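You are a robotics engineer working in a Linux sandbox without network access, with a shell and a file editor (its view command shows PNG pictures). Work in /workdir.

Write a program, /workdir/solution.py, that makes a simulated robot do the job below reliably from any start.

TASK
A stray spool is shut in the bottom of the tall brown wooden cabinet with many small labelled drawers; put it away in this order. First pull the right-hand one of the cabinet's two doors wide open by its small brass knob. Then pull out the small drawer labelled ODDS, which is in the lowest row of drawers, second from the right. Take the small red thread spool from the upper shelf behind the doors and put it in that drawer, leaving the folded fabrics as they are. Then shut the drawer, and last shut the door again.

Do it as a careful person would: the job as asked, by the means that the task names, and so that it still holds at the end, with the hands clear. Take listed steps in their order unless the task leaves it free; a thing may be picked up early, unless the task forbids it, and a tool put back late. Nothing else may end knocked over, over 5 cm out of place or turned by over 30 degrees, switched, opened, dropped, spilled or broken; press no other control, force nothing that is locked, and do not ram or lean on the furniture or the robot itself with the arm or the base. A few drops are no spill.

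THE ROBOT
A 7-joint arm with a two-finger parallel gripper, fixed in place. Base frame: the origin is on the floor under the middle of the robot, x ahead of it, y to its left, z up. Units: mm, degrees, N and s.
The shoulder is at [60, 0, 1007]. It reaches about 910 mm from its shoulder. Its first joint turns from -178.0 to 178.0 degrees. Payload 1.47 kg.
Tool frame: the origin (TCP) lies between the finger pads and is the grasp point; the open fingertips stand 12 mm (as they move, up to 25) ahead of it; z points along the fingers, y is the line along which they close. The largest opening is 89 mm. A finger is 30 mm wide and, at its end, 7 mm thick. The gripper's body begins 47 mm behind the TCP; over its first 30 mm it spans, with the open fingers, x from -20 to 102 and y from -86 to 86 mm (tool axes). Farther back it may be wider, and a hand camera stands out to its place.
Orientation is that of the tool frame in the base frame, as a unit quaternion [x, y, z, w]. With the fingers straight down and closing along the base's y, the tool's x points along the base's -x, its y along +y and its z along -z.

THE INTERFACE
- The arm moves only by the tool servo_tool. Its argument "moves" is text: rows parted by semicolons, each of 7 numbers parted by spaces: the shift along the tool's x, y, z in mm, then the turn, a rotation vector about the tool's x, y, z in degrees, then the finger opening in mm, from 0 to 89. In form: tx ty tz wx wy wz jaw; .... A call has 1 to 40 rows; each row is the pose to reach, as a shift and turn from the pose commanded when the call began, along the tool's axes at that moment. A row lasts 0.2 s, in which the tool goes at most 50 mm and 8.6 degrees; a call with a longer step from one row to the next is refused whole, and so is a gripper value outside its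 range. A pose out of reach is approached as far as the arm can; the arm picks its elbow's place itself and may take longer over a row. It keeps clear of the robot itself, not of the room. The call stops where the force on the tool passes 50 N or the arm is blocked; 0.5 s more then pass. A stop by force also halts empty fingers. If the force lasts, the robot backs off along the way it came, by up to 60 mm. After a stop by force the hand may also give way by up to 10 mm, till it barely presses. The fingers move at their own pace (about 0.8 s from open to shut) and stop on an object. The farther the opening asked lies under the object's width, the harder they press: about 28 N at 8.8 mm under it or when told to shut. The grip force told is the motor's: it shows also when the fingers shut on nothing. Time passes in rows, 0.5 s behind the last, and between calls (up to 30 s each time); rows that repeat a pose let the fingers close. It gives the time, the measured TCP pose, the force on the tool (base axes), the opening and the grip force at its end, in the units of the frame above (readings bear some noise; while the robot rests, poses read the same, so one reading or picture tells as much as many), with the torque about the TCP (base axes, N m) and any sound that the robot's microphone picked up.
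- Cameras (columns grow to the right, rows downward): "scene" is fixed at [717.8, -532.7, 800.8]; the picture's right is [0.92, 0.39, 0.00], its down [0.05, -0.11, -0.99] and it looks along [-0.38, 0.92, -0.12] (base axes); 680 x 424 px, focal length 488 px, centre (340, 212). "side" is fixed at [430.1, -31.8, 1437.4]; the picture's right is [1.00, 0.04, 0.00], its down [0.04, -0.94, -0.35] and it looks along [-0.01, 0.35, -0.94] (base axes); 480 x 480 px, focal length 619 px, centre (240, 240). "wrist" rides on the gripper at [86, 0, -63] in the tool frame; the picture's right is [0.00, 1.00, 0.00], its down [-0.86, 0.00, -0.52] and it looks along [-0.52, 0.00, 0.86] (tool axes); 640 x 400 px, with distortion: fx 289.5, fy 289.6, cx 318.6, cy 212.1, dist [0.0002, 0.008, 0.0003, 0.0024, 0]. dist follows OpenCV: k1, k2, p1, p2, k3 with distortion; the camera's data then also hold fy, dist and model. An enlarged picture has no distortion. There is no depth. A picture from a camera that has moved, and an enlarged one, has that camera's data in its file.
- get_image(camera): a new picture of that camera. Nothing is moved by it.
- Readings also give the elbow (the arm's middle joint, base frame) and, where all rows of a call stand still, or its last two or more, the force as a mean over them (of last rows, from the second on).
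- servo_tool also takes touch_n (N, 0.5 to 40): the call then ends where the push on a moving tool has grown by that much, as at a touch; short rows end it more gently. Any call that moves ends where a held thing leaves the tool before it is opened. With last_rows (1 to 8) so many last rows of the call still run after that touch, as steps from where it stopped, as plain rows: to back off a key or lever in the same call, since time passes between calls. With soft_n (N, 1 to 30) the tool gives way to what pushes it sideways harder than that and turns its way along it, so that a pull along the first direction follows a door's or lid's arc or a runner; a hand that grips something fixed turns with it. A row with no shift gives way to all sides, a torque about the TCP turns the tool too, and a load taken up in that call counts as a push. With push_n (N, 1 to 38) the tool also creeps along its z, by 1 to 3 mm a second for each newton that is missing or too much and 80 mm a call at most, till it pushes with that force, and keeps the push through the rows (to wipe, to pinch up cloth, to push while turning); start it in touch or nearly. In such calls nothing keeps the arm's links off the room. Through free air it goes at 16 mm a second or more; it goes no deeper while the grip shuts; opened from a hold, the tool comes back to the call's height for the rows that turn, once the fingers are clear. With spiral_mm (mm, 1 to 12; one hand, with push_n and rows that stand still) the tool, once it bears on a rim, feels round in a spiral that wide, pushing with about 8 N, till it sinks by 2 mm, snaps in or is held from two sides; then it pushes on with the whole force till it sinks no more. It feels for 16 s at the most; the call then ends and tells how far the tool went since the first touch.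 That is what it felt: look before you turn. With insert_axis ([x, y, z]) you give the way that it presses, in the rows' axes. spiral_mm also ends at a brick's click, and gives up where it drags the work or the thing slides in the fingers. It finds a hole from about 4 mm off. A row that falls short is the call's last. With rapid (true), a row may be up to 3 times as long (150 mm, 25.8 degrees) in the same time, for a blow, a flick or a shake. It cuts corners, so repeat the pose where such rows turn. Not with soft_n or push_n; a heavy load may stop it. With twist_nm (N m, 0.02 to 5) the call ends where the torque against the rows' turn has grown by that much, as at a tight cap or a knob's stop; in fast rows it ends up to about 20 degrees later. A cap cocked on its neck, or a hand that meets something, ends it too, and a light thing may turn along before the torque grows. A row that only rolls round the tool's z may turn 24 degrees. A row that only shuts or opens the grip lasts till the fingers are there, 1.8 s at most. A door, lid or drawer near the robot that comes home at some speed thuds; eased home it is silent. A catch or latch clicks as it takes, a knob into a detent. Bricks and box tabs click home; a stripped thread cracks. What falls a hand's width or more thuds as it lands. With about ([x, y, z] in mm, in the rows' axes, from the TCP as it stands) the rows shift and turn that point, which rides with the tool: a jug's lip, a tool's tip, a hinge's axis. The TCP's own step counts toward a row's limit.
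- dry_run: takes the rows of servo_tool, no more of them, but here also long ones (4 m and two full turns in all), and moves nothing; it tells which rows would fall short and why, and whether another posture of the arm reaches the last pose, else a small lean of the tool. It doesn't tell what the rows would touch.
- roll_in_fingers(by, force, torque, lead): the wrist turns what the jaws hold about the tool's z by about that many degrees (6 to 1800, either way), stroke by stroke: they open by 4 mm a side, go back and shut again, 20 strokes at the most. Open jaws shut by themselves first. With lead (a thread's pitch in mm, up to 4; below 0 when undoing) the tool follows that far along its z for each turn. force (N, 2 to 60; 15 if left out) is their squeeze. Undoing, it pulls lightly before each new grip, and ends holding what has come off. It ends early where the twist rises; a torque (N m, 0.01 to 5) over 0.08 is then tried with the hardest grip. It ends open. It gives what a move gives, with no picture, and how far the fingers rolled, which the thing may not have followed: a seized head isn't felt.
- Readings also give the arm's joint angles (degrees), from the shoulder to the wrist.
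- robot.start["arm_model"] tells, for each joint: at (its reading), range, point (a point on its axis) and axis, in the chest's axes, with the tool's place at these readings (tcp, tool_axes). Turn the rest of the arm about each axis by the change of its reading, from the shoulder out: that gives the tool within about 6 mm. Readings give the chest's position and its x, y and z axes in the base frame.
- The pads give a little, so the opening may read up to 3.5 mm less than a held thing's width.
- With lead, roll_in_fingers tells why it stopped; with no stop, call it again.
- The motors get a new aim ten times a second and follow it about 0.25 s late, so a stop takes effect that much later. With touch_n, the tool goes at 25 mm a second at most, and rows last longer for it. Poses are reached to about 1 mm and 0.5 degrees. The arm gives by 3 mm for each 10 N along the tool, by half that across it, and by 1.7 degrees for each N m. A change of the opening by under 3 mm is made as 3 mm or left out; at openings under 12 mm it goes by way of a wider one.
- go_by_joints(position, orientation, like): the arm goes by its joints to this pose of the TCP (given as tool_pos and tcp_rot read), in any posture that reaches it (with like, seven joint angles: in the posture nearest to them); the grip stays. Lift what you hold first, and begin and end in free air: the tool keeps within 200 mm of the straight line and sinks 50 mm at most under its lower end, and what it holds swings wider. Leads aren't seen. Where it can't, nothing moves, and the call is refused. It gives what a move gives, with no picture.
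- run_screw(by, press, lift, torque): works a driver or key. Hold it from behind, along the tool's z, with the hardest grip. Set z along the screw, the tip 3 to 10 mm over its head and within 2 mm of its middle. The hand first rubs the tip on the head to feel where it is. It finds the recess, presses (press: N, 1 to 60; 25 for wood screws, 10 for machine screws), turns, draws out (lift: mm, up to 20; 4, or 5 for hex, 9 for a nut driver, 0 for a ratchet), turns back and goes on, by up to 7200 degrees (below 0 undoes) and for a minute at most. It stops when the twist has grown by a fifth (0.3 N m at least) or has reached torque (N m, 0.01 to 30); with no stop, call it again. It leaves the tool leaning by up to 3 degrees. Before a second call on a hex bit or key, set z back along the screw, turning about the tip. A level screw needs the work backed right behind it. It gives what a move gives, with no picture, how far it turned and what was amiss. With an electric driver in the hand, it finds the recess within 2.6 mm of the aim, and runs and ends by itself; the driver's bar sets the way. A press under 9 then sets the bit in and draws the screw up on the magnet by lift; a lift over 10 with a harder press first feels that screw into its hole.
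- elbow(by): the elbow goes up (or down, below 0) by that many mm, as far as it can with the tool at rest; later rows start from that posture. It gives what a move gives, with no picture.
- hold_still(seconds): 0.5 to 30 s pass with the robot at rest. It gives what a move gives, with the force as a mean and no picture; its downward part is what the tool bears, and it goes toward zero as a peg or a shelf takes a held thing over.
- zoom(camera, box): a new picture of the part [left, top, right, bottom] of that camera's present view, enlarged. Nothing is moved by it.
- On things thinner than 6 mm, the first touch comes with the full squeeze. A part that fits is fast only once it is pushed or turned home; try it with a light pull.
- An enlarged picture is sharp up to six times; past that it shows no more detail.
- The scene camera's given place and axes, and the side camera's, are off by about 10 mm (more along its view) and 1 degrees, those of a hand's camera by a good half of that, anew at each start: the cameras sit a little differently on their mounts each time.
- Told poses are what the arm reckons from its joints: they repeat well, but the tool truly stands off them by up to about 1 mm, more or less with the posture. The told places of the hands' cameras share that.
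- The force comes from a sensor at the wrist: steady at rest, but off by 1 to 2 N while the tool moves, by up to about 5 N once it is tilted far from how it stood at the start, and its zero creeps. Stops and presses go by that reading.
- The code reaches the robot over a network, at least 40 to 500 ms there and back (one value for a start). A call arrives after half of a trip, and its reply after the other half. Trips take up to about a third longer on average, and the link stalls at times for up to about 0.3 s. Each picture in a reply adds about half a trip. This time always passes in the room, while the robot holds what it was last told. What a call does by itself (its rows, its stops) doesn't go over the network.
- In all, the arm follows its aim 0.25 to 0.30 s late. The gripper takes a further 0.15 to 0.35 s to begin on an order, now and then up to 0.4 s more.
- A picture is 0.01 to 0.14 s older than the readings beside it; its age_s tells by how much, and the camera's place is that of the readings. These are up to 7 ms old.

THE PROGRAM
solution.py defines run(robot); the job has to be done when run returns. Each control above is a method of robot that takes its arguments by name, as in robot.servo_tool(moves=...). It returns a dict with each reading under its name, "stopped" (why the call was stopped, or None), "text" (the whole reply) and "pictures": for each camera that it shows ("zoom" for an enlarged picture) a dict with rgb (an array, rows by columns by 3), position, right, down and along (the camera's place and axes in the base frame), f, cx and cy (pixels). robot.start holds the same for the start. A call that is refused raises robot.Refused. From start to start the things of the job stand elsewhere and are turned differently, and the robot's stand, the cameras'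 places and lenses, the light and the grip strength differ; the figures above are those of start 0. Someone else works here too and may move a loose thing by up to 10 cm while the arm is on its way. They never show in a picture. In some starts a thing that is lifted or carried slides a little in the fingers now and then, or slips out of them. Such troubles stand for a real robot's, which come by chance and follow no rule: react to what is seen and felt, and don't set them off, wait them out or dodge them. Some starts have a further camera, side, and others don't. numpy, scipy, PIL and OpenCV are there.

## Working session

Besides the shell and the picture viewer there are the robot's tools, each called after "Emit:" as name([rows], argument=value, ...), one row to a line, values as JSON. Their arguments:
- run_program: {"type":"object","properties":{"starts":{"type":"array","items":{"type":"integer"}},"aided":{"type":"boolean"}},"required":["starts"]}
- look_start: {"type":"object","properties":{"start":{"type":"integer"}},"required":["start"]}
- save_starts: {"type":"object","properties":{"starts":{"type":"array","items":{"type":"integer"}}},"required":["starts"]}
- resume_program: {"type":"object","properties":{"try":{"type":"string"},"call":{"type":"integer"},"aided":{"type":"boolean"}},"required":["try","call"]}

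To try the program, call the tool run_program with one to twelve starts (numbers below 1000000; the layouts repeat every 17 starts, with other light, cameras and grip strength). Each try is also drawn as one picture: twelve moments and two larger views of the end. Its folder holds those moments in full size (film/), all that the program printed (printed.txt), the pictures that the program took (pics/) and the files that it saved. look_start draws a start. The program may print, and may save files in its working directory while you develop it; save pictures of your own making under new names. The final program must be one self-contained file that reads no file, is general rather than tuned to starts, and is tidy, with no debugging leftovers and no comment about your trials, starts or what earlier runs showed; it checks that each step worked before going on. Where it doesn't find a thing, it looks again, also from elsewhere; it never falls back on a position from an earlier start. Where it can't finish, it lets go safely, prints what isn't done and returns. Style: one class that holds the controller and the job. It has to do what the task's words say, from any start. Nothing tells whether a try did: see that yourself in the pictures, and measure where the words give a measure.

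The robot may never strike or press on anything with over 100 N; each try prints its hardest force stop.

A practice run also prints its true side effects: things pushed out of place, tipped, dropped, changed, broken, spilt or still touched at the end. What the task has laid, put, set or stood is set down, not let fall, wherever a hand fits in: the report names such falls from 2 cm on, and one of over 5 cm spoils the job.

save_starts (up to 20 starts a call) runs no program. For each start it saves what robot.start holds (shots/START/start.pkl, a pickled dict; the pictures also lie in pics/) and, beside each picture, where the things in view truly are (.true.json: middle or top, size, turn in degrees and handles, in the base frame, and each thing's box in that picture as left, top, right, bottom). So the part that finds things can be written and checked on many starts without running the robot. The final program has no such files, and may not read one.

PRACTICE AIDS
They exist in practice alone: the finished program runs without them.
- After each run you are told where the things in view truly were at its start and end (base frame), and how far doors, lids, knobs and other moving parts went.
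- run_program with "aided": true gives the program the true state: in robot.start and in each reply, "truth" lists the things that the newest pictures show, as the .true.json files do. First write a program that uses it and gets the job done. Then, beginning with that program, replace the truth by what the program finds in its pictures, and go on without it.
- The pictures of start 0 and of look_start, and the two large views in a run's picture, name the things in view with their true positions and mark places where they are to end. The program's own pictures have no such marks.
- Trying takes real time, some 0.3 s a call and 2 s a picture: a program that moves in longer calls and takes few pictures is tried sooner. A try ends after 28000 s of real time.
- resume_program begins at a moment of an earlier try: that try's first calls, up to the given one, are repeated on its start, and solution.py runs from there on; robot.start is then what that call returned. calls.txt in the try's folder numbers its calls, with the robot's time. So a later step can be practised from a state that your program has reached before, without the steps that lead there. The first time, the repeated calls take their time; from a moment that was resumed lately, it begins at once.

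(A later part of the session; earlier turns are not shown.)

```bash
cd /workdir && grep WATCH runs/029_*/log.txt | cut -c1-160; wc -l dev/*.py | tail -40
```

```text
runs/029_start216/log.txt: 112.5 spool_score WATCH 0.93 at [-0.  0.  0.]
runs/029_start216/log.txt: 114.1 spool_score WATCH 0.94 at [-0.  0.  0.]
runs/029_start216/log.txt: 115.8 spool_score WATCH 0.95 at [-0.  0.  0.]
runs/029_start216/log.txt: 117.4 spool_score WATCH 0.90 at [-0.  0.  0.]
runs/029_start216/log.txt: 119.1 spool_score WATCH 0.90 at [-0.  0.  0.]
runs/029_start217/log.txt: 140.7 spool_score WATCH 0.97 at [0. 0. 0.]
runs/029_start217/log.txt: 142.7 spool_score WATCH 0.96 at [0. 0. 0.]
runs/029_start217/log.txt: 144.7 spool_score WATCH 0.95 at [0. 0. 0.]
runs/029_start217/log.txt: 146.7 spool_score WATCH 0.92 at [0. 0. 0.]
runs/029_start217/log.txt: 148.7 spool_score WATCH 0.89 at [0. 0. 0.]
runs/029_start218/log.txt: 111.0 spool_score WATCH 0.90 at [0. 0. 0.]
runs/029_start218/log.txt: 113.0 spool_score WATCH 0.91 at [0. 0. 0.]
runs/029_start218/log.txt: 114.9 spool_score WATCH 0.90 at [0. 0. 0.]
runs/029_start218/log.txt: 116.8 spool_score WATCH 0.88 at [-2. -2.  0.]
runs/029_start218/log.txt: 119.5 spool_score WATCH 0.83 at [-2. -2.  0.]
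runs/029_start219/log.txt: 124.4 spool_score WATCH 0.87 at [0. 0. 0.]
runs/029_start219/log.txt: 126.5 spool_score WATCH 0.89 at [ 0. -2.  0.]
runs/029_start219/log.txt: 128.6 spool_score WATCH 0.89 at [ 0. -2.  0.]
runs/029_start219/log.txt: 130.7 spool_score WATCH 0.84 at [ 0. -2.  0.]
runs/029_start219/log.txt: 132.7 spool_score WATCH 0.83 at [ 2. -2.  0.]
runs/029_start220/log.txt: 109.5 spool_score WATCH 0.91 at [ 0. -0.  0.]
runs/029_start220/log.txt: 111.1 spool_score WATCH 0.88 at [ 0. -0.  0.]
runs/029_start220/log.txt: 112.7 spool_score WATCH 0.87 at [ 0. -0.  0.]
runs/029_start220/log.txt: 114.2 spool_score WATCH 0.87 at [-2. -2.  0.]
runs/029_start220/log.txt: 115.8 spool_score WATCH 0.89 at [-2. -2.  0.]
runs/029_start221/log.txt: 106.9 spool_score WATCH 0.91 at [0. 0. 0.]
runs/029_start221/log.txt: 108.5 spool_score WATCH 0.89 at [ 0. -2.  0.]
runs/029_start221/log.txt: 110.0 spool_score WATCH 0.90 at [0. 0. 0.]
runs/029_start221/log.txt: 111.6 spool_score WATCH 0.87 at [-2. -2.  0.]
runs/029_start221/log.txt: 113.2 spool_score WATCH 0.84 at [-2. -2.  0.]
runs/029_start226/log.txt: 157.5 spool_score WATCH 0.25 at [-4.  8.  0.]
runs/029_start229/log.txt: 130.4 spool_score WATCH 0.78 at [ 2. -2.  0.]
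runs/029_start229/log.txt: 132.6 spool_score WATCH 0.78 at [-0. -4.  0.]
runs/029_start229/log.txt: 134.8 spool_score WATCH 0.78 at [-0. -4.  0.]
runs/029_start229/log.txt: 137.0 spool_score WATCH 0.67 at [ 4. -4.  0.]
runs/029_start229/log.txt: 139.1 spool_score WATCH 0.55 at [-0. -4.  0.]
runs/029_start230/log.txt: 113.1 spool_score WATCH 0.82 at [-0. -2.  0.]
runs/029_start230/log.txt: 115.3 spool_score WATCH 0.82 at [-0. -4.  0.]
runs/029_start230/log.txt: 117.4 spool_score WATCH 0.81 at [-0. -2.  0.]
runs/029_start230/log.txt: 119.5 spool_score WATCH 0.80 at [-0. -4.  0.]
runs/029_start230/log.txt: 121.7 spool_score WATCH 0.75 at [-0. -2.  0.]
   978 dev/before_tidy.py
  1009 dev/clean_025.py
    65 dev/diag.py
    24 dev/e1.py
     9 dev/e2.py
    40 dev/e3.py
    16 dev/e4.py
    24 dev/e5.py
    21 dev/fake.py
   180 dev/head.py
   342 dev/job.py
    37 dev/kin.py
    52 dev/lib.py
   275 dev/motion.py
     6 dev/resume205.py
   236 dev/sight.py
    25 dev/t_carry.py
     7 dev/t_carry2.py
    21 dev/t_carry3.py
    13 dev/t_lie2.py
    14 dev/t_lie3.py
    14 dev/t_lying.py
    20 dev/t_map.py
     9 dev/t_mount.py
    15 dev/t_same.py
    53 dev/trace.py
    14 dev/util.py
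    15 dev/watch.py
  3534 total
```

```bash
cd /workdir && cat dev/head.py dev/motion.py
```

```text
"""Put the red spool from the cabinet's cupboard into the drawer ODDS.

Cabinet frame: u runs to the right along the front, d into the cabinet, z up;
the origin is on the floor under the middle of the front. Poses are 4 x 4
matrices in the base frame. Units are mm, degrees and N.
"""
from collections import namedtuple
from contextlib import suppress
from itertools import product

import cv2
import numpy as np
from scipy.ndimage import map_coordinates
from scipy.optimize import least_squares
from scipy.spatial.transform import Rotation

# The cabinet's build, in its own frame.
HINGE = np.array([299.0, 0.0, 0.0])
DOOR_KNOB = np.array([40.0, -24.0, 550.0])
DRAWER_KNOB = np.array([120.0, -20.0, 727.3])
DRAWER_PITCH = 120.0
COLUMNS = DRAWER_PITCH * np.arange(-2, 3)
ROWS = 761.0 + 85.1 * np.arange(6)
LABELS = np.array([(u, 0.0, z) for z in ROWS for u in COLUMNS])
LABEL_HALF = np.array([40.5, 8.5])
SHELF_TOP = 380.0
SHELF_EDGE = 18.0
FABRIC_TOP = 413.0
DRAWER_FLOOR = 709.0
DRAWER_RIM = 763.0

# How far the door and the drawer are opened, a little short of their stops.
DOOR_WIDE = 96.0
DRAWER_OUT = 138.0

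# The finger openings that mean a hold on a knob; each part's whole way and the slack allowed on it.
KNOB_WIDTHS = (15.0, 28.0)
TRAVEL = {"door": 100.0, "drawer": 144.0}
TOLERANCE = {"door": 2.0, "drawer": 7.0}

# The spool's size, the finger openings that mean a hold on it, and the least score of a sighting.
SPOOL_RADIUS = 15.0
SPOOL_HALF = 22.0
SPOOL_WIDTHS = (22.0, 55.0)
SPOOL_LIKENESS = 0.6

# Holds on the spool: the height aimed at over its middle, and how far past that the fingertips go.
STANDING_HOLDS = [(8, 11), (10, 9), (14, 7), (18, 4), (6, 0), (9, 0), (11.5, 0), (14, 0)]
LYING_HOLDS = [(6, 10), (6, 6), (5, 2)]
# The finger openings to approach with, in turn, each with the offsets along the spool to aim at.
STANDING_PINCHES = [(50.0, [0]), (39.0, [0])]
LYING_PINCHES = [(66.0, [0]), (54.0, [-14, 14]), (46.0, [-16, 16])]
# With less of the spool between the fingers than this, it is first drawn nearer and taken anew.
FIRM_BITE = 13.0

# The fourth joint's reading with the arm stretched out, and the most that a joint turns in one joint move.
ELBOW_STRAIGHT = 22.9
LONGEST_HOP = 15.0

# Obstacles as boxes (low corner, high corner).
JAMBS = [((-320, 0, 0), (0, 18, 692)), ((299, 0, 0), (320, 400, 692))]
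CARCASS = JAMBS + [((-320, 0, 692), (320, 400, 1800)), ((-320, SHELF_EDGE, 0), (299, 400, SHELF_TOP)),
                   ((-320, 74, 0), (230, 400, FABRIC_TOP)), ((-52, -36, 538), (-28, 0, 562)),
                   ((108, -24, 801), (132, 0, 1800))]
CARCASS += [((u - 12, -24, 716), (u + 12, 0, 1800)) for u in (-240, -120, 0, 240)]
DOOR = [((0, 0, 65), (299, 18, 692)), ((28, -36, 538), (52, 0, 562))]
DRAWER = [((61, 0, 699), (179, 11, 779)), ((61, 0, 699), (179, 160, DRAWER_FLOOR)),
          ((61, 0, 699), (72, 160, 764)), ((168, 0, 699), (179, 160, 764)),
          ((108, -24, 716), (132, 0, 739))]
STAND = [((-210, -130, 675), (165, 260, 742)), ((-85, -85, 0), (85, 85, 680)),
         ((12, -48, 740), (108, 48, 1000)), ((-170, 175, 740), (-90, 255, 1700))]

# The arm as balls (link, x, y, z from the shoulder with all joints at zero, radius).
ARM = [(1, 0, 0, 0, 62), (2, 0, 0, 110, 55), (2, 0, 0, 190, 52),
       (3, 52, 0, 293, 56), (3, 52, 35, 293, 52), (3, 20, 20, 235, 52),
       (4, 52, -60, 293, 54), (4, 10, -60, 350, 54), (4, -20, -45, 378, 52),
       (4, -25, 0, 393, 50), (4, -25, 0, 453, 46),
       (5, -25, -10, 513, 44), (5, -25, -45, 570, 44), (5, -25, -60, 635, 46),
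       (6, -25, 14, 635, 48), (6, -63, 0, 635, 48), (6, -101, 0, 632, 48),
       (6, -101, 0, 683, 43), (6, -101, 0, 723, 43)]
# The gripper's body and camera as balls (x, y, z in the tool frame, radius).
HAND = [(0, 14, -122, 38), (0, -14, -122, 38), (0, 24, -88, 30), (0, -24, -88, 30),
        (-38, 0, -106, 21), (-38, 0, -92, 21), (91, 0, -73, 23), (68, 0, -95, 10), (50, 0, -108, 10)]
HAND += [(x, y, -59, 14) for x in (-11, 11) for y in (-37, -12, 12, 37)]

Grip = namedtuple("Grip", "heading pitch hold offset bite path cost")


class Unfinished(Exception):
    """A step could not be done."""


def pose_of(position, axes):
    pose = np.eye(4)
    pose[:3, :3], pose[:3, 3] = axes, position
    return pose


def turn_z(degrees):
    return Rotation.from_euler("z", degrees, degrees=True).as_matrix()


def shifted(pose, x=0.0, y=0.0, z=0.0):
    """The pose moved along its own axes."""
    return pose @ pose_of((x, y, z), np.eye(3))


def raised(pose, height):
    return pose_of((0, 0, height), np.eye(3)) @ pose


def drawn_back(pose, distance):
    """The tool pose drawn back between the fingers' planes, rising by 25 degrees at the most."""
    flatter = max(np.arcsin(-pose[2, 2]) - np.radians(25), 0)
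    return shifted(pose, x=distance * np.sin(flatter), z=-distance * np.cos(flatter))


def carry(pose, points):
    """Points given in the pose's frame, in the frame that the pose is given in."""
    return np.asarray(points, float) @ pose[:3, :3].T + pose[:3, 3]


def poses_between(first, second, count):
    """Evenly spaced poses on the straight way from the first to the second, the first left out."""
    turn = Rotation.from_matrix(first[:3, :3].T @ second[:3, :3]).as_rotvec()
    shares = np.arange(1, count + 1)[:, None] / count
    return [pose_of(position, first[:3, :3] @ axes) for position, axes in
            zip(first[:3, 3] + shares * (second - first)[:3, 3], Rotation.from_rotvec(shares * turn).as_matrix())]


def stages_along(postures):
    """The straight joint moves between the postures, cut into hops."""
    return [stage for first, second in zip(postures, postures[1:])
            for stage in np.linspace(first, second, 2 + int(np.abs(second - first).max() / LONGEST_HOP))[1:]]


def box_gap(points, boxes):
    """Signed distance from each point to the nearest of the boxes."""
    gap = np.full(points.shape[:-1], np.inf)
    for low, high in boxes:
        x, y, z = (np.abs(points[..., i] - (low[i] + high[i]) / 2) - (high[i] - low[i]) / 2 for i in range(3))
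        deepest = np.maximum(np.maximum(x, y), z)
        outside = np.sqrt(np.maximum(x, 0) ** 2 + np.maximum(y, 0) ** 2 + np.maximum(z, 0) ** 2)
        gap = np.minimum(gap, outside + np.minimum(deepest, 0))
    return gap


def fingertip(opening):
    """How far the fingertips stand ahead of the TCP; they swing on 55 mm links."""
    return np.sqrt(55.0 ** 2 - (opening / 2 - 9) ** 2) - 30.0


def band_edges(profile):
    """Where a profile first rises through, and last falls through, the middle of its range."""
    above = profile - (np.percentile(profile, 60) + min(profile[:3].mean(), profile[-3:].mean())) / 2
    inside = np.nonzero(above[1:-1] > 0)[0] + 1
    if not len(inside):
        return np.zeros(2)
    first, last = inside[0], inside[-1]
    return np.array([first - above[first] / max(above[first] - above[first - 1], above[first]),
                     last + above[last] / max(above[last] - above[last + 1], above[last])])


def unit(vectors):
    return vectors / (np.linalg.norm(vectors, axis=-1, keepdims=True) + 1e-9)


def outlines(mask, bridge):
    """The outer outlines of a mask's patches, with gaps of up to bridge pixels closed; also gives the closed mask."""
    mask = cv2.morphologyEx(mask.astype(np.uint8), cv2.MORPH_CLOSE, np.ones((bridge, bridge), np.uint8))
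    return cv2.findContours(mask, cv2.RETR_EXTERNAL, cv2.CHAIN_APPROX_SIMPLE)[0], mask


def spool_colours(rgb):
    """How red and how pale each pixel is, from 0 to 1."""
    red, green, blue = cv2.GaussianBlur(rgb, (0, 0), 0.7).transpose(2, 0, 1) + 3
    redness = np.clip((0.52 - green / red) / 0.17, 0, 1) * np.clip((blue / green - 0.5) / 0.2, 0, 1)
    paleness = np.clip((green / red - 0.62) / 0.2, 0, 1) * np.clip((green / np.median(green) - 1.0) / 0.7, 0, 1)
    return redness * np.clip((red - 15) / 20, 0, 1), paleness


class SpoolJob:
    """The arm's controller and the job that it does."""

    def __init__(self, robot):
        self.robot = robot
        self.reading = robot.start
        self.aim = self.tool()
        self.jaw = float(robot.start["gripper_width"])
        self.random = np.random.default_rng(0)
        self.read_arm_model(robot.start)
        self.cabinet = np.eye(4)
        self.mount = np.zeros(6)
        self.state = {"door": 0.0, "drawer": 0.0}
        self.route_gap = 70.0
        self.holding = None

    # ------------------------------------------------------------ kinematics

    def read_arm_model(self, start):
        model = start["arm_model"]
        chest = pose_of(start["chest position"], np.array(start["chest axes"]).T)
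        self.limits = np.array(model["range"], float)
        self.zero = np.array(model["at"], float)
        self.pivots = carry(chest, model["point"])
        self.axes = np.array(model["axis"]) @ chest[:3, :3].T
        self.axes /= np.linalg.norm(self.axes, axis=1, keepdims=True)
        self.twists = np.zeros((7, 4, 4))
        for twist, pivot, axis in zip(self.twists, self.pivots, self.axes):
            twist[:3, :3] = np.cross(np.eye(3), axis)
            twist[:3, 3] = np.cross(pivot, axis)
        self.flange = chest @ pose_of(model["tcp"], Rotation.from_matrix(np.array(model["tool_axes"]).T).as_matrix())
        upright = self.links(np.zeros((1, 7)))[0]
        self.arm_balls = np.array([carry(np.linalg.inv(upright[link - 1]), self.pivots[0] + (x, y, z))
                                   for link, x, y, z, _ in ARM])

    def links(self, postures):
        """For each posture, how each of the seven links has moved from the model's posture."""
        angles = np.radians(postures - self.zero)[:, :, None, None]
        moves = np.eye(4) + np.sin(angles) * self.twists + (1 - np.cos(angles)) * (self.twists @ self.twists)
        for i in range(1, 7):
            moves[:, i] = moves[:, i - 1] @ moves[:, i]
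        return moves

    def tool_at(self, postures):
        return self.links(np.atleast_2d(postures))[:, 6] @ self.flange

    def track(self, postures, goals, rounds):
        """Bring postures to tool poses by least joint motion, as the servo does; also gives the misses."""
        for _ in range(rounds + 1):
            links = self.links(postures)
            tool = links[:, 6] @ self.flange
            turn = Rotation.from_matrix(goals[:, :3, :3] @ tool[:, :3, :3].transpose(0, 2, 1)).as_rotvec()
            error = np.hstack([(goals[:, :3, 3] - tool[:, :3, 3]) / 300, turn])
            axes = np.einsum("njab,jb->nja", links[..., :3, :3], self.axes)
            pivots = np.einsum("njab,jb->nja", links[..., :3, :3], self.pivots) + links[..., :3, 3]
            rates = np.concatenate([np.cross(axes, tool[:, None, :3, 3] - pivots) / 300, axes], axis=2)
            gram = rates.transpose(0, 2, 1) @ rates + 4e-4 * np.eye(6)
            step = np.degrees(rates @ np.linalg.solve(gram, error[..., None]))[..., 0]
            postures = postures + step / np.maximum(1, np.abs(step).max(axis=1, keepdims=True) / 20)
        return postures, 300 * np.linalg.norm(error, axis=1)

    def clearance(self, postures, jaw, state=None, fingers=True):
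        """The least gap between the arm and the cabinet, the stand or itself, for each posture."""
        state = state or self.state
        door, drawer = np.radians(state["door"]), state["drawer"]
        half, tip = jaw / 2, fingertip(jaw)
        hand = HAND + [(0, side * (half + out), tip - back, radius) for side in (-1, 1)
                       for out, back, radius in ((39, 72, 11), (23, 59, 11), (8, 46, 13))]
        if fingers:
            hand += [(x, side * (half + 5), tip - back, 8) for x in (-8, 8) for side in (-1, 1) for back in (7, 25)]
            hand += [(0, 0, 17, 27)] * (self.holding is not None)
        hand = np.array(hand, float)
        link = np.array([ball[0] for ball in ARM] + [7] * len(hand))
        radii = np.r_[[ball[4] for ball in ARM], hand[:, 3]]
        rest = np.vstack([self.arm_balls, carry(self.flange, hand[:, :3])])
        links = self.links(postures)
        centres = np.hstack([rest[link == i + 1] @ links[:, i, :3, :3].transpose(0, 2, 1) + links[:, None, i, :3, 3]
                             for i in range(7)])
        local = carry(np.linalg.inv(self.cabinet), centres)
        u, d, z = local[..., 0], local[..., 1], local[..., 2]
        on_door = np.stack([HINGE[0] + (u - HINGE[0]) * np.cos(door) + d * np.sin(door),
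                            d * np.cos(door) - (u - HINGE[0]) * np.sin(door), z], axis=-1)
        gaps = np.minimum(box_gap(local, CARCASS), box_gap(on_door, DOOR))
        gaps = np.minimum(gaps, box_gap(np.stack([u, d + drawer, z], axis=-1), DRAWER))
        outer = link > 2
        gaps[:, outer] = np.minimum(gaps[:, outer], box_gap(centres[:, outer], STAND))
        near, far = np.nonzero((link[None] - link[:, None] >= 3) & (link[None] >= 5) & (radii[None] > 20))
        between = np.linalg.norm(centres[:, near] - centres[:, far], axis=2) - radii[near] - radii[far]
        return np.minimum((gaps - radii).min(axis=1), between.min(axis=1))

    def joint_room(self, postures):
        """Degrees left to the nearest joint limit."""
        return np.minimum(postures - self.limits[:, 0], self.limits[:, 1] - postures).min(axis=-1)

    # -------------------------------------------------------------- planning

    def place(self, point, heading, pitch, roll):
        """A tool pose at a point of the cabinet frame.

        Heading 0 points into the cabinet, pitch tips the fingers down, and
        roll 0 has the camera above them.
        """
        level = np.array([[0.0, 1.0, 0.0], [0.0, 0.0, 1.0], [1.0, 0.0, 0.0]])
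        tilt = Rotation.from_euler("x", -pitch, degrees=True).as_matrix()
        return self.cabinet @ pose_of(point, turn_z(heading) @ tilt @ level @ turn_z(roll))

    def rate_paths(self, postures, paths, jaw, states=None, calm=np.inf):
        """Follow tool paths from given postures in thought; gives each one's merit, -inf where it can't be done.

        A joint that turns by more than calm from one pose to the next lowers the merit.
        """
        gap, room, bend, miss = (np.full(len(postures), 1e3) for _ in range(4))
        swing = np.zeros(len(postures))
        for k in range(paths.shape[1]):
            before, (postures, off) = postures, self.track(postures, paths[:, k], 5)
            swing = np.maximum(swing, np.abs(postures - before).max(axis=1))
            gap = np.minimum(gap, self.clearance(postures, jaw, states and states[k], fingers=False))
            room = np.minimum(room, self.joint_room(postures))
            bend = np.minimum(bend, postures[:, 3] - ELBOW_STRAIGHT)
            miss = np.minimum(miss, -off)
        merit = np.minimum(gap, 30) + np.minimum(room, 20) + 0.5 * np.minimum(bend, 30)
        merit -= 3 * np.maximum(12 - gap, 0) + 3 * np.maximum(8 - room, 0) + np.maximum(swing - calm, 0)
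        return np.where((gap > 2) & (room > 0.5) & (bend > 2) & (miss > -1.5), merit, -np.inf)

    def can_follow(self, path, jaw, states=None):
        return np.isfinite(self.rate_paths(self.posture()[None], np.array([path]), jaw, states)[0])

    def rank_ways(self, paths, jaw, states=None, costs=None):
        """Pairs (index of a tool path, posture to begin it in), the best first."""
        paths = np.array(paths)
        here = self.posture()
        index = np.arange(max(600, 10 * len(paths))) % len(paths)
        bearing = np.degrees(np.arctan2(*(paths[index, 0, :2, 3] - self.pivots[0, :2]).T[::-1]))
        low, high = (-50, 10, -70, 50, -170, -60, -170), (50, 90, 70, 150, 170, 90, 170)
        seeds = self.random.uniform(low, high, (len(index), 7))
        seeds[:, 0] += bearing
        seeds[:len(paths)] = here
        postures, miss = self.track(seeds, paths[index, 0], 30)
        middle = self.limits.mean(axis=1)
        postures = (postures - middle + 180) % 360 + middle - 180
        keep = (miss < 1) & (self.joint_room(postures) > 0.5) & (postures[:, 1] > -45) & (np.abs(postures[:, 2]) < 110)
        index, postures = index[keep], postures[keep]
        if not len(index):
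            return []
        merit = self.rate_paths(postures, paths[index], jaw, states)
        merit -= 0.06 * np.linalg.norm(postures - here, axis=1) + (0 if costs is None else np.array(costs)[index])
        merit -= 2 * np.maximum(15 - self.clearance(postures, jaw), 0)
        return [(index[i], postures[i]) for i in np.argsort(-merit) if np.isfinite(merit[i])]

    def route(self, goal, jaw):
        """Postures from here to the goal, with straight joint moves clear of everything between them; or None."""
        start = self.posture()
        ends = self.clearance(np.array([start, goal]), jaw)

        def along(vias, count):
            knots = np.concatenate([np.tile(start, (len(vias), 1, 1)), vias, np.tile(goal, (len(vias), 1, 1))], axis=1)
            share = np.linspace(0, 1, count)[:, None]
            postures = (knots[:, :-1, None] * (1 - share) + knots[:, 1:, None] * share).reshape(len(vias), -1, 7)
            gaps = self.clearance(postures.reshape(-1, 7), jaw).reshape(len(vias), -1)
            wanted = np.minimum(ends[0] + 0.4 * np.abs(postures - start).max(axis=2),
                                ends[1] + 0.4 * np.abs(postures - goal).max(axis=2))
            lack = np.maximum(np.minimum(wanted, self.route_gap) - gaps, 0)
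            return knots, lack, (gaps - np.minimum(wanted - 3, 18)).min(axis=1)

        knots, lack, _ = along(np.zeros((1, 0, 7)), 60)
        if lack.max() < 3:
            return knots[0]
        for count in (1, 2, 3, 2, 3):
            mean = np.linspace(start, goal, count + 2)[1:-1]
            spread = np.tile([25.0, 20, 25, 20, 25, 25, 25], (count, 1))
            best = mean
            for _ in range(10):
                vias = mean + spread * self.random.normal(size=(100, count, 7))
                vias[0] = best
                vias = np.clip(vias, self.limits[:, 0] + 8, self.limits[:, 1] - 8)
                knots, lack, _ = along(vias, 24 // (count + 1) + 3)
                length = np.linalg.norm(np.diff(knots, axis=1) * (1, 1, 1, 1, 0.6, 0.6, 0.6), axis=2).sum(axis=1)
                elite = vias[np.argsort(lack.max(axis=1) + 2 * lack.mean(axis=1) + 0.08 * length)[:12]]
                best, mean, spread = elite[0], elite.mean(axis=0), 0.35 * spread + 0.7 * elite.std(axis=0)
            knots, _, spare = along(best[None], 50)
            if spare[0] > 0:
                return knots[0]
        return None

    # ---------------------------------------------------------------- moving

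    def tool(self):
        return pose_of(self.reading["tool_pos"], Rotation.from_quat(self.reading["tcp_rot"]).as_matrix())

    def posture(self):
        return np.array(self.reading["joint angles"], float)

    def force(self):
        return np.array(self.reading["ft_force"], float)

    def hop(self, goal):
        """One joint move. It has to be short, or the robot may reach the pose in another posture."""
        tool = self.tool_at(goal)[0]
        try:
            self.reading = self.robot.go_by_joints(position=tool[:3, 3].tolist(), like=goal.tolist(),
                                                   orientation=Rotation.from_matrix(tool[:3, :3]).as_quat().tolist())
        except self.robot.Refused:
            return False
        self.aim = self.tool()
        return not self.reading["stopped"]

    def travel(self, goal, jaw):
        """Go to a posture round the obstacles, planning anew if the arm strays from the planned way."""
        for _ in range(4):
            knots = self.route(goal, jaw)
            if knots is None:
                return False
            for stage in stages_along(knots):
                gaps = self.clearance(np.linspace(self.posture(), stage, 12), jaw)
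                strayed = np.abs(stage - self.posture()).max() > 2 * LONGEST_HOP
                if strayed or gaps.min() < min(gaps[0], gaps[-1], 18) - 5:
                    break
                if not self.hop(stage) or self.lost_spool():
                    return False
            else:
                return True
        return False

    def begin(self, paths, jaw, states=None, costs=None):
        """Go to the start of the tool path that the arm can follow best; gives that path's index, or None."""
        ways = self.rank_ways(paths, jaw, states, costs) if paths else []
        for index, posture in ways[:2] + ways[4:40:8]:
            if self.holding is None and self.jaw > jaw:
                self.set_jaw(jaw)
            if self.travel(posture, jaw) and self.can_follow(paths[index], jaw, states):
                if self.holding is None:
                    self.set_jaw(jaw)
                return index
            if self.lost_spool():
                break
        return None

    def glide(self, poses, step=30.0, jaw=None, **options):
        """Servo through the poses on straight lines and come to rest; False if the arm was stopped."""
        self.jaw = self.jaw if jaw is None else jaw
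        stops, last = [], self.aim
        for pose in poses:
            turn = np.degrees(Rotation.from_matrix(last[:3, :3].T @ pose[:3, :3]).magnitude())
            count = np.ceil(max(np.linalg.norm((pose - last)[:3, 3]) / step, turn / 5, 1))
            stops += poses_between(last, pose, int(count))
            last = pose
        stops.append(last)
        for first in range(0, len(stops), 40):
            part = stops[first:first + 40]
            rows = [(*move[:3, 3], *Rotation.from_matrix(move[:3, :3]).as_rotvec(degrees=True), self.jaw)
                    for move in np.linalg.inv(self.aim) @ np.array(part)]
            self.reading = self.robot.servo_tool(
                moves="; ".join(" ".join(f"{value:.3f}" for value in row) for row in rows), **options)
            if self.reading["stopped"]:
                self.aim = self.tool()
                return False
            self.aim = part[-1]
        return True

    def set_jaw(self, opening):
        if abs(opening - self.jaw) > 1:
            self.glide([self.aim], jaw=opening)

    def grips(self, widths):
        return widths[0] < self.reading["gripper_width"] < widths[1]

    def lost_spool(self):
        return self.holding is not None and not self.grips(SPOOL_WIDTHS)

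    def close_on(self, widths):
        """Shut the fingers; tells whether they hold something of such a width."""
        self.glide([self.aim] * 2, jaw=0.0)
        return self.grips(widths)
```

```bash
cd /workdir && cat dev/job.py
```

```text
    # --------------------------------------------------------------- the job

    def look_from(self, point, heading, pitch, roll=180):
        """A hand camera view from about this tool pose, or None if the arm can't get there."""
        options = list(product((0, -10, 10), (0, 30, -30), (0, -15, 15)))
        paths = [[self.place(np.add(point, (0, nearer, 0)), heading + turn, pitch + tip, roll)]
                 for tip, nearer, turn in options]
        costs = [0.6 * abs(tip) + 0.25 * abs(nearer) + 0.5 * abs(turn) for tip, nearer, turn in options]
        return None if self.begin(paths, 50.0, costs=costs) is None else self.picture()

    def rough_views(self):
        """Views to look for the cabinet in: each camera's, then the hand camera's from all round the robot."""
        pictures = self.robot.start["pictures"]
        for camera in sorted(pictures):
            yield self.view_of(pictures[camera], camera == "wrist")
        for camera in sorted(pictures):
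            yield self.picture(camera)
        first = self.posture()[0]
        for bearing in [first] + sorted(range(-160, 161, 40), key=lambda bearing: abs(bearing - first)):
            tucked = np.array([self.posture()[0], -35, 0, 135, 0, 35, 170])
            if all(self.hop(stage) for stage in stages_along([self.posture(), tucked, np.r_[bearing, tucked[1:]]])):
                yield self.picture()

    def find_cabinet(self):
        """Find the cabinet by its grid of labels, then measure its place from near by."""
        for view in self.rough_views():
            score, cabinet = self.match_grid(view)
            if score > 5:
                self.cabinet = cabinet
                if self.survey():
                    self.route_gap = 35.0
                    return
        raise Unfinished("the cabinet was not found")

    def survey(self):
        """Measure the cabinet's place with the hand camera; the door knobs tell which column of drawers is which."""
        front = self.look_from((20, -200, 850), 0, 58)
        if front is None:
            return False
        score, cabinet = self.match_grid(front)
        if score > 3:
            columns = np.round((np.linalg.inv(cabinet) @ self.cabinet)[0, 3] / DRAWER_PITCH)
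            self.cabinet = shifted(cabinet, x=columns * DRAWER_PITCH)
        if self.fit_cabinet([front])[0] < 2:
            return False
        pairs = np.array([DOOR_KNOB * (side, 1, 1) + (u, 0, 0) for u in COLUMNS for side in (-1, 1)])
        near = np.array(list(product((-4, 0, 4), (0,), (-6, -3, 0, 3, 6))))
        scores = self.brass_score(front, (pairs[:, None] + near).reshape(-1, 3))
        scores = scores.reshape(len(COLUMNS), 2, -1).min(axis=1).max(axis=1)
        if scores.max() < 0.02:
            return False
        self.cabinet = shifted(self.cabinet, x=COLUMNS[scores.argmax()])
        views = [front]
        for pose in (((-70, -160, 900), -40, 50), ((150, -160, 900), 40, 50),
                     ((-30, -150, 980), -30, 45), ((110, -150, 980), 30, 45)):
            view = self.look_from(*pose)
            if view is not None:
                self.fit_cabinet(views + [view])
                views += [view] * (len(self.label_middles(view)) >= 3)
                count, scatter = self.fit_cabinet(views)
                sights = np.array([self.eye(view)[:3, 2] for view in views])
                if count >= 12 and scatter < 1.2 and (sights @ sights.T).min() < np.cos(np.radians(50)):
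                    return True
        return False

    def knob_grip(self, part, state, pitch):
        """The tool pose that has the knob between the fingertips."""
        centre, heading = self.knob(part, state)
        return shifted(self.place(centre - (0, 2 * (part == "drawer"), 0), heading, pitch, 180), z=9 - fingertip(22))

    def search_knob(self, part):
        """Look down on the knob's whole way from above and learn how far open the part is."""
        for guess in sorted(np.linspace(0, TRAVEL[part], 4), key=lambda guess: abs(guess - self.state[part])):
            centre, heading = self.knob(part, guess)
            u, d, _ = centre + turn_z(heading) @ (0, -60, 0)
            view = self.look_from((u, d, 790 if part == "door" else 860), heading, 72)
            seen = view and self.knob_state(view, part)
            if seen is not None:
                self.state[part] = seen
                return
        raise Unfinished(f"the knob of the {part} was not found")

    def work_knob(self, part, goal):
        """Take the door or the drawer by its knob and bring it to the goal."""
        for _ in range(4):
            states = np.r_[self.state[part], np.linspace(self.state[part], goal, 13), goal]
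            backs = np.r_[-55, np.zeros(13), -55]
            pitches = (45, 50, 55, 60, 65) if part == "door" else (35, 45, 55, 60)
            paths = [[shifted(self.knob_grip(part, state, pitch), z=back) for state, back in zip(states, backs)]
                     for pitch in pitches]
            choice = self.begin(paths, 50.0, [{**self.state, part: state} for state in states])
            if choice is None:
                continue
            seen = self.knob_state(self.picture(), part)
            if seen is None or abs(seen - self.state[part]) > 2 * TOLERANCE[part]:
                self.search_knob(part)
                continue
            moved = self.glide([shifted(paths[choice][1], z=-20)], 15) and self.glide([paths[choice][1]], 4, touch_n=6)
            moved = moved and self.lead_knob(part, goal, pitches[choice])
            self.set_jaw(50.0)
            self.glide([shifted(self.aim, z=-55)], 20)
            seen = self.knob_state(self.picture(), part)
            if not moved or seen is None or abs(seen - goal) > 2 * TOLERANCE[part]:
                self.search_knob(part)
            if abs(self.state[part] - goal) < TOLERANCE[part] and (moved or goal > 0):
                return
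        raise Unfinished(f"the {part} could not be moved as wanted")

    def lead_knob(self, part, goal, pitch):
        """Grip the knob and lead it to the goal, giving way to forces across its way; a shut part is pressed home."""
        tare = self.force()
        if not self.close_on(KNOB_WIDTHS):
            return False
        per_mm = 1.0 if part == "drawer" else np.degrees(1 / np.linalg.norm((DOOR_KNOB - HINGE)[:2]))
        last = goal if goal > 0 else min(16 * per_mm, self.state[part])
        stages = np.linspace(self.state[part], last, 2 + int(abs(last - self.state[part]) / per_mm / 75))
        give = np.zeros(3)

        def grip_at(state):
            return shifted(self.knob_grip(part, state, pitch), *give)

        for first, second in zip(stages, stages[1:]):
            load = self.force() - tare
            for across in (self.aim[:3, 1], np.array([0.0, 0.0, 1.0])):
                if abs(load @ across) > 4:
                    give += 0.15 * (load @ across) * (across @ self.aim[:3, :3])
            states = np.linspace(first, second, 7)
            done = self.glide([grip_at(state) for state in states[1:]])
            self.state[part] = min(states, key=lambda state: np.linalg.norm((grip_at(state) - self.tool())[:3, 3]))
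            if not done or not self.grips(KNOB_WIDTHS):
                return False
        if goal > 0:
            return True
        free = self.glide([grip_at(4 * per_mm)], 2, touch_n=8) and self.glide([grip_at(-9 * per_mm)], 0.4, touch_n=5)
        self.state[part] = 0.0
        overshoot = (self.tool() - grip_at(0))[:3, 3] @ self.cabinet[:3, 1]
        return not free and -3 < overshoot < 8

    def spot_spool(self, view):
        """The spool on the shelf or the fabrics behind the open door, or None."""
        return self.find_spool([view], (0, 16), (284, 200), (SHELF_TOP, FABRIC_TOP))

    def search_shelf(self):
        """Look into the cupboard, from several places if need be; gives the view and the spool."""
        for pose in (((135, -125, 565), 0, 45), ((100, -110, 540), -20, 40), ((170, -110, 540), 20, 40),
                     ((135, -90, 500), 0, 35)):
            view = self.look_from(*pose)
            spool = view and self.spot_spool(view)
            if spool is not None:
                return view, spool
        return None, None

    def spool_grip(self, centre, heading, pitch, hold):
        """The tool pose for this hold on a spool with its middle at the centre."""
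        rise, depth = hold
        return shifted(self.place(np.add(centre, (0, 0, rise)), heading, pitch, 180), z=depth - fingertip(30))

    def spool_grips(self, centre, axis, jaw, ends):
        """Grips on the spool that keep the fingers off the jambs; the bite is how deep they take it between them.

        The ends are offsets from its middle along its axis, to pinch a lying spool where it points to the hand.
        """
        fingers = list(product((-15, 15), (-jaw / 2 - 10, jaw / 2 + 10), range(-10, 26, 7)))
        upright, bearing = bool(axis[2]), np.degrees(np.arctan2(axis[1], axis[0]))
        holds = STANDING_HOLDS if upright else LYING_HOLDS
        grips = []
        for heading, pitch, hold, end in product(range(-55, 66, 10), (23, 30, 37, 44, 50, 56), holds, ends):
            (rise, depth), offset = hold, end * axis
            bite = depth + ((SPOOL_HALF - rise) * np.sin(np.radians(pitch)) if upright else 2 if end else 5)
            askew = 0 if upright else abs((heading - bearing + 45) % 90 - 45)
            in_line = offset @ turn_z(heading)[:, 1] < -0.7 * abs(end) if end else askew <= 35
            if bite <= 5 or not in_line:
                continue
            grip = self.spool_grip(centre + offset, heading, pitch, hold)
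            path = [drawn_back(grip, back) for back in (75, 45, 20, 0)]
            swept = np.array([carry(pose, fingers) for pose in np.linalg.inv(self.cabinet) @ path])
            if box_gap(swept, JAMBS).min() > 2:
                cost = 0.6 * max(48 - pitch, 0) + 0.1 * abs(heading) + 4 * max(18 - bite, 0) + 1.5 * askew
                grips.append(Grip(heading, pitch, hold, offset, bite, path, cost))
        return grips

    def close_in(self, grip, centre, axis):
        """Near the grip in steps too short to tip the spool, and only while it is seen in its place."""
        places = centre + np.array(list(product(range(-4, 5, 2), range(-8, 9, 2), (0,))))
        for back in (56, 45, 34, 23, 12):
            if not self.glide([drawn_back(grip, back)], 5, touch_n=5):
                return False
            if self.spool_score([self.picture()], places, np.tile(axis, (len(places), 1))).max() < 0.45:
                return False
        self.glide([grip], 3, touch_n=5)
        return True

    def take_spool(self, view, spool):
        """Grip the spool and draw it out over the shelf's edge; False if it must be looked for again."""
        centre, axis = spool
        upright = bool(axis[2])
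        for jaw, ends in STANDING_PINCHES if upright else LYING_PINCHES:
            grips = self.spool_grips(centre, axis, jaw, ends)
            choice = self.begin([grip.path for grip in grips], jaw, costs=[grip.cost for grip in grips])
            if choice is not None:
                break
        else:
            return False
        close = self.picture()
        seen = self.spot_spool(close)
        if seen is None or bool(seen[1][2]) != upright or (np.abs(seen[0] - centre) > (4, 8, 1)).any():
            return False
        floor = centre[2] - (SPOOL_HALF if upright else SPOOL_RADIUS)
        centre, axis = self.find_spool([view, close], centre[:2] - 8, centre[:2] + 8, (floor,)) or spool
        heading, pitch, hold, offset, bite, _, _ = grips[choice]
        grip, standoff = self.spool_grip(centre + offset, heading, pitch, hold), self.aim
        arrived = self.close_in(grip, centre, axis) and np.linalg.norm((self.tool() - grip)[:3, 3]) < min(bite - 2, 6)
        if arrived and self.close_on(SPOOL_WIDTHS):
            self.holding = {"grip": self.aim, "pitch": pitch, "hold": hold, "upright": upright}
            nearer = min(25.0, (centre + offset)[1] - SHELF_EDGE - SPOOL_RADIUS - 6)
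            if bite < FIRM_BITE and nearer > 6:
                grip = self.spool_grip(centre + offset + turn_z(heading) @ (0, -nearer, 0), heading, pitch, hold)
                self.glide([raised(self.aim, 4), raised(grip, 4)], 4)
                self.glide([raised(grip, -5)], 1, touch_n=3)
            else:
                if self.glide([raised(drawn_back(self.aim, 6), 7)], 5):
                    self.glide([standoff], 15)
                if not self.lost_spool():
                    return True
            self.holding = None
        if self.jaw < jaw:
            self.glide([self.aim] * 4, jaw=jaw)
        self.glide([standoff], 15)
        return False

    def carry_up(self, paths, jaw, costs):
        """Servo round the open drawer's front to the start of one of the tool paths; gives its index, or None."""
        options, ways, burdens = [], [], []
        for u, d, *angles in product((-30, 40, 120, 200), (-210, -260), (-30, 0, 30), (45, 62, 80), (180, 150, 210)):
            low, high = (self.place((u, d, z), *angles) for z in (540, 840))
            rise = poses_between(self.aim, low, 5) + poses_between(low, high, 6)
            for index in np.argsort(costs, kind="stable")[:6]:
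                options.append((index, [low, high, paths[index][0]]))
                ways.append(rise + poses_between(high, paths[index][0], 4) + paths[index][1:])
                length = np.linalg.norm(np.diff(np.array([self.aim] + ways[-1])[:, :3, 3], axis=0), axis=1).sum()
                burdens.append(costs[index] + 0.03 * length)
        merits = self.rate_paths(np.tile(self.posture(), (len(ways), 1)), np.array(ways), jaw, calm=14)
        best = np.argmax(merits - burdens)
        index, corners = options[best]
        return index if merits[best] > 25 and self.glide(corners) and self.can_follow(paths[index], jaw) else None

    def set_spool_down(self):
        """Lower the spool into the drawer till it touches the bottom, and let go."""
        held = self.holding
        hover = DRAWER_FLOOR + (SPOOL_HALF + 2 if held["upright"] else SPOOL_RADIUS + 14)
        spots = list(product((0, -30, 30, -60, 60), (62, 67, 75), (-55, -70, -85)))
        downs = [self.spool_grip((DRAWER_KNOB[0], d, hover), heading, pitch, held["hold"])
                 for heading, pitch, d in spots]
        paths = [[raised(down, height) for height in (100, 60, 30, 0)] for down in downs]
        costs = [2.5 * max(pitch - held["pitch"] - 15, 0) + 0.1 * abs(heading) for heading, pitch, _ in spots]
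        width = self.reading["gripper_width"]
        for approach in (self.carry_up, self.begin, self.begin, self.begin):
            choice = approach(paths, width + 10, costs=costs)
            if choice is not None and self.glide([paths[choice][2]], 15):
                self.glide([raised(downs[choice], -22)], 1.5, touch_n=4)
            if self.lost_spool() or (choice is not None and self.tool()[2, 3] < downs[choice][2, 3] + 22):
                break
            if choice is not None:
                self.glide([paths[choice][0]], 15)
        else:
            raise Unfinished("the spool could not be lowered into the drawer")
        self.holding = None
        self.glide([self.aim] * 4, jaw=width + (11 if held["upright"] else 7))
        if choice is not None:
            self.glide([paths[choice][0]], 12)

    def spool_in_drawer(self):
        """Whether red thread shows through the drawer's open top, from the front, either side or above."""
        u, d = np.meshgrid(np.arange(75, 166), np.arange(15 - self.state["drawer"], 0))
        opening = np.stack([u, d, np.full(u.shape, DRAWER_RIM)], axis=-1)
        for pose in (((90, -110, 880), -30, 75), ((150, -110, 880), 30, 75),
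                     ((120, -130, 840), 0, 70, 0), ((120, -100, 850), 0, 80)):
            view = self.look_from(*pose)
            if view and (self.sample(view, spool_colours(view["rgb"])[0], opening) > 0.6).sum() > 50:
                return True
        return False

    def move_spool(self):
        """Bring the spool from the shelf to the drawer, going back for it till it is seen lying there."""
        for _ in range(8):
            view, spool = self.search_shelf()
            if spool is None:
                if self.spool_in_drawer():
                    return
                raise Unfinished("the spool is neither on the shelf nor in the drawer")
            if self.take_spool(view, spool):
                self.set_spool_down()
                if self.spool_in_drawer():
                    return
        raise Unfinished("the spool could not be brought to the drawer")

    def stand_clear(self):
        """Draw back from the cabinet and see from there that the drawer and the door are still shut."""
        view = self.look_from((20, -200, 850), 0, 58)
        for part in ("drawer", "door"):
            seen = view and self.knob_state(view, part)
            if seen is None or seen > TOLERANCE[part]:
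                self.search_knob(part)
                if self.state[part] > TOLERANCE[part]:
                    self.work_knob(part, 0.0)

    def let_go(self):
        """Leave off safely: a held spool goes back where it was taken from, and the hand draws back."""
        if self.holding is not None and self.grips(SPOOL_WIDTHS):
            grip = self.holding["grip"]
            if self.begin([[raised(drawn_back(grip, back), 5) for back in (75, 45, 20, 0)]], 50.0) is None:
                print("The spool stays in the fingers, as there is no safe place within reach.")
                return
            self.glide([raised(grip, 7)], 5, touch_n=5)
            self.glide([raised(self.aim, -12)], 1.5, touch_n=4)
        elif self.jaw > 0:
            return
        self.holding = None
        self.set_jaw(56.0)
        self.glide([drawn_back(self.aim, 60)], 15)

    def run(self):
        steps = [("find the cabinet", self.find_cabinet),
                 ("open the right-hand door", lambda: self.work_knob("door", DOOR_WIDE)),
                 ("pull out the drawer ODDS", lambda: self.work_knob("drawer", DRAWER_OUT)),
                 ("put the spool in the drawer", self.move_spool),
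                 ("shut the drawer", lambda: self.work_knob("drawer", 0.0)),
                 ("shut the door", lambda: self.work_knob("door", 0.0)),
                 ("stand clear and check that both are shut", self.stand_clear)]
        for number, (_, step) in enumerate(steps):
            try:
                step()
            except (Unfinished, self.robot.Refused) as reason:
                print(f"Stopped, as {reason}. Not done: {'; '.join(name for name, _ in steps[number:])}.")
                with suppress(self.robot.Refused):
                    self.let_go()
                return
        print("The spool is in the drawer ODDS; the drawer and the door are shut.")


def run(robot):
    SpoolJob(robot).run()
```

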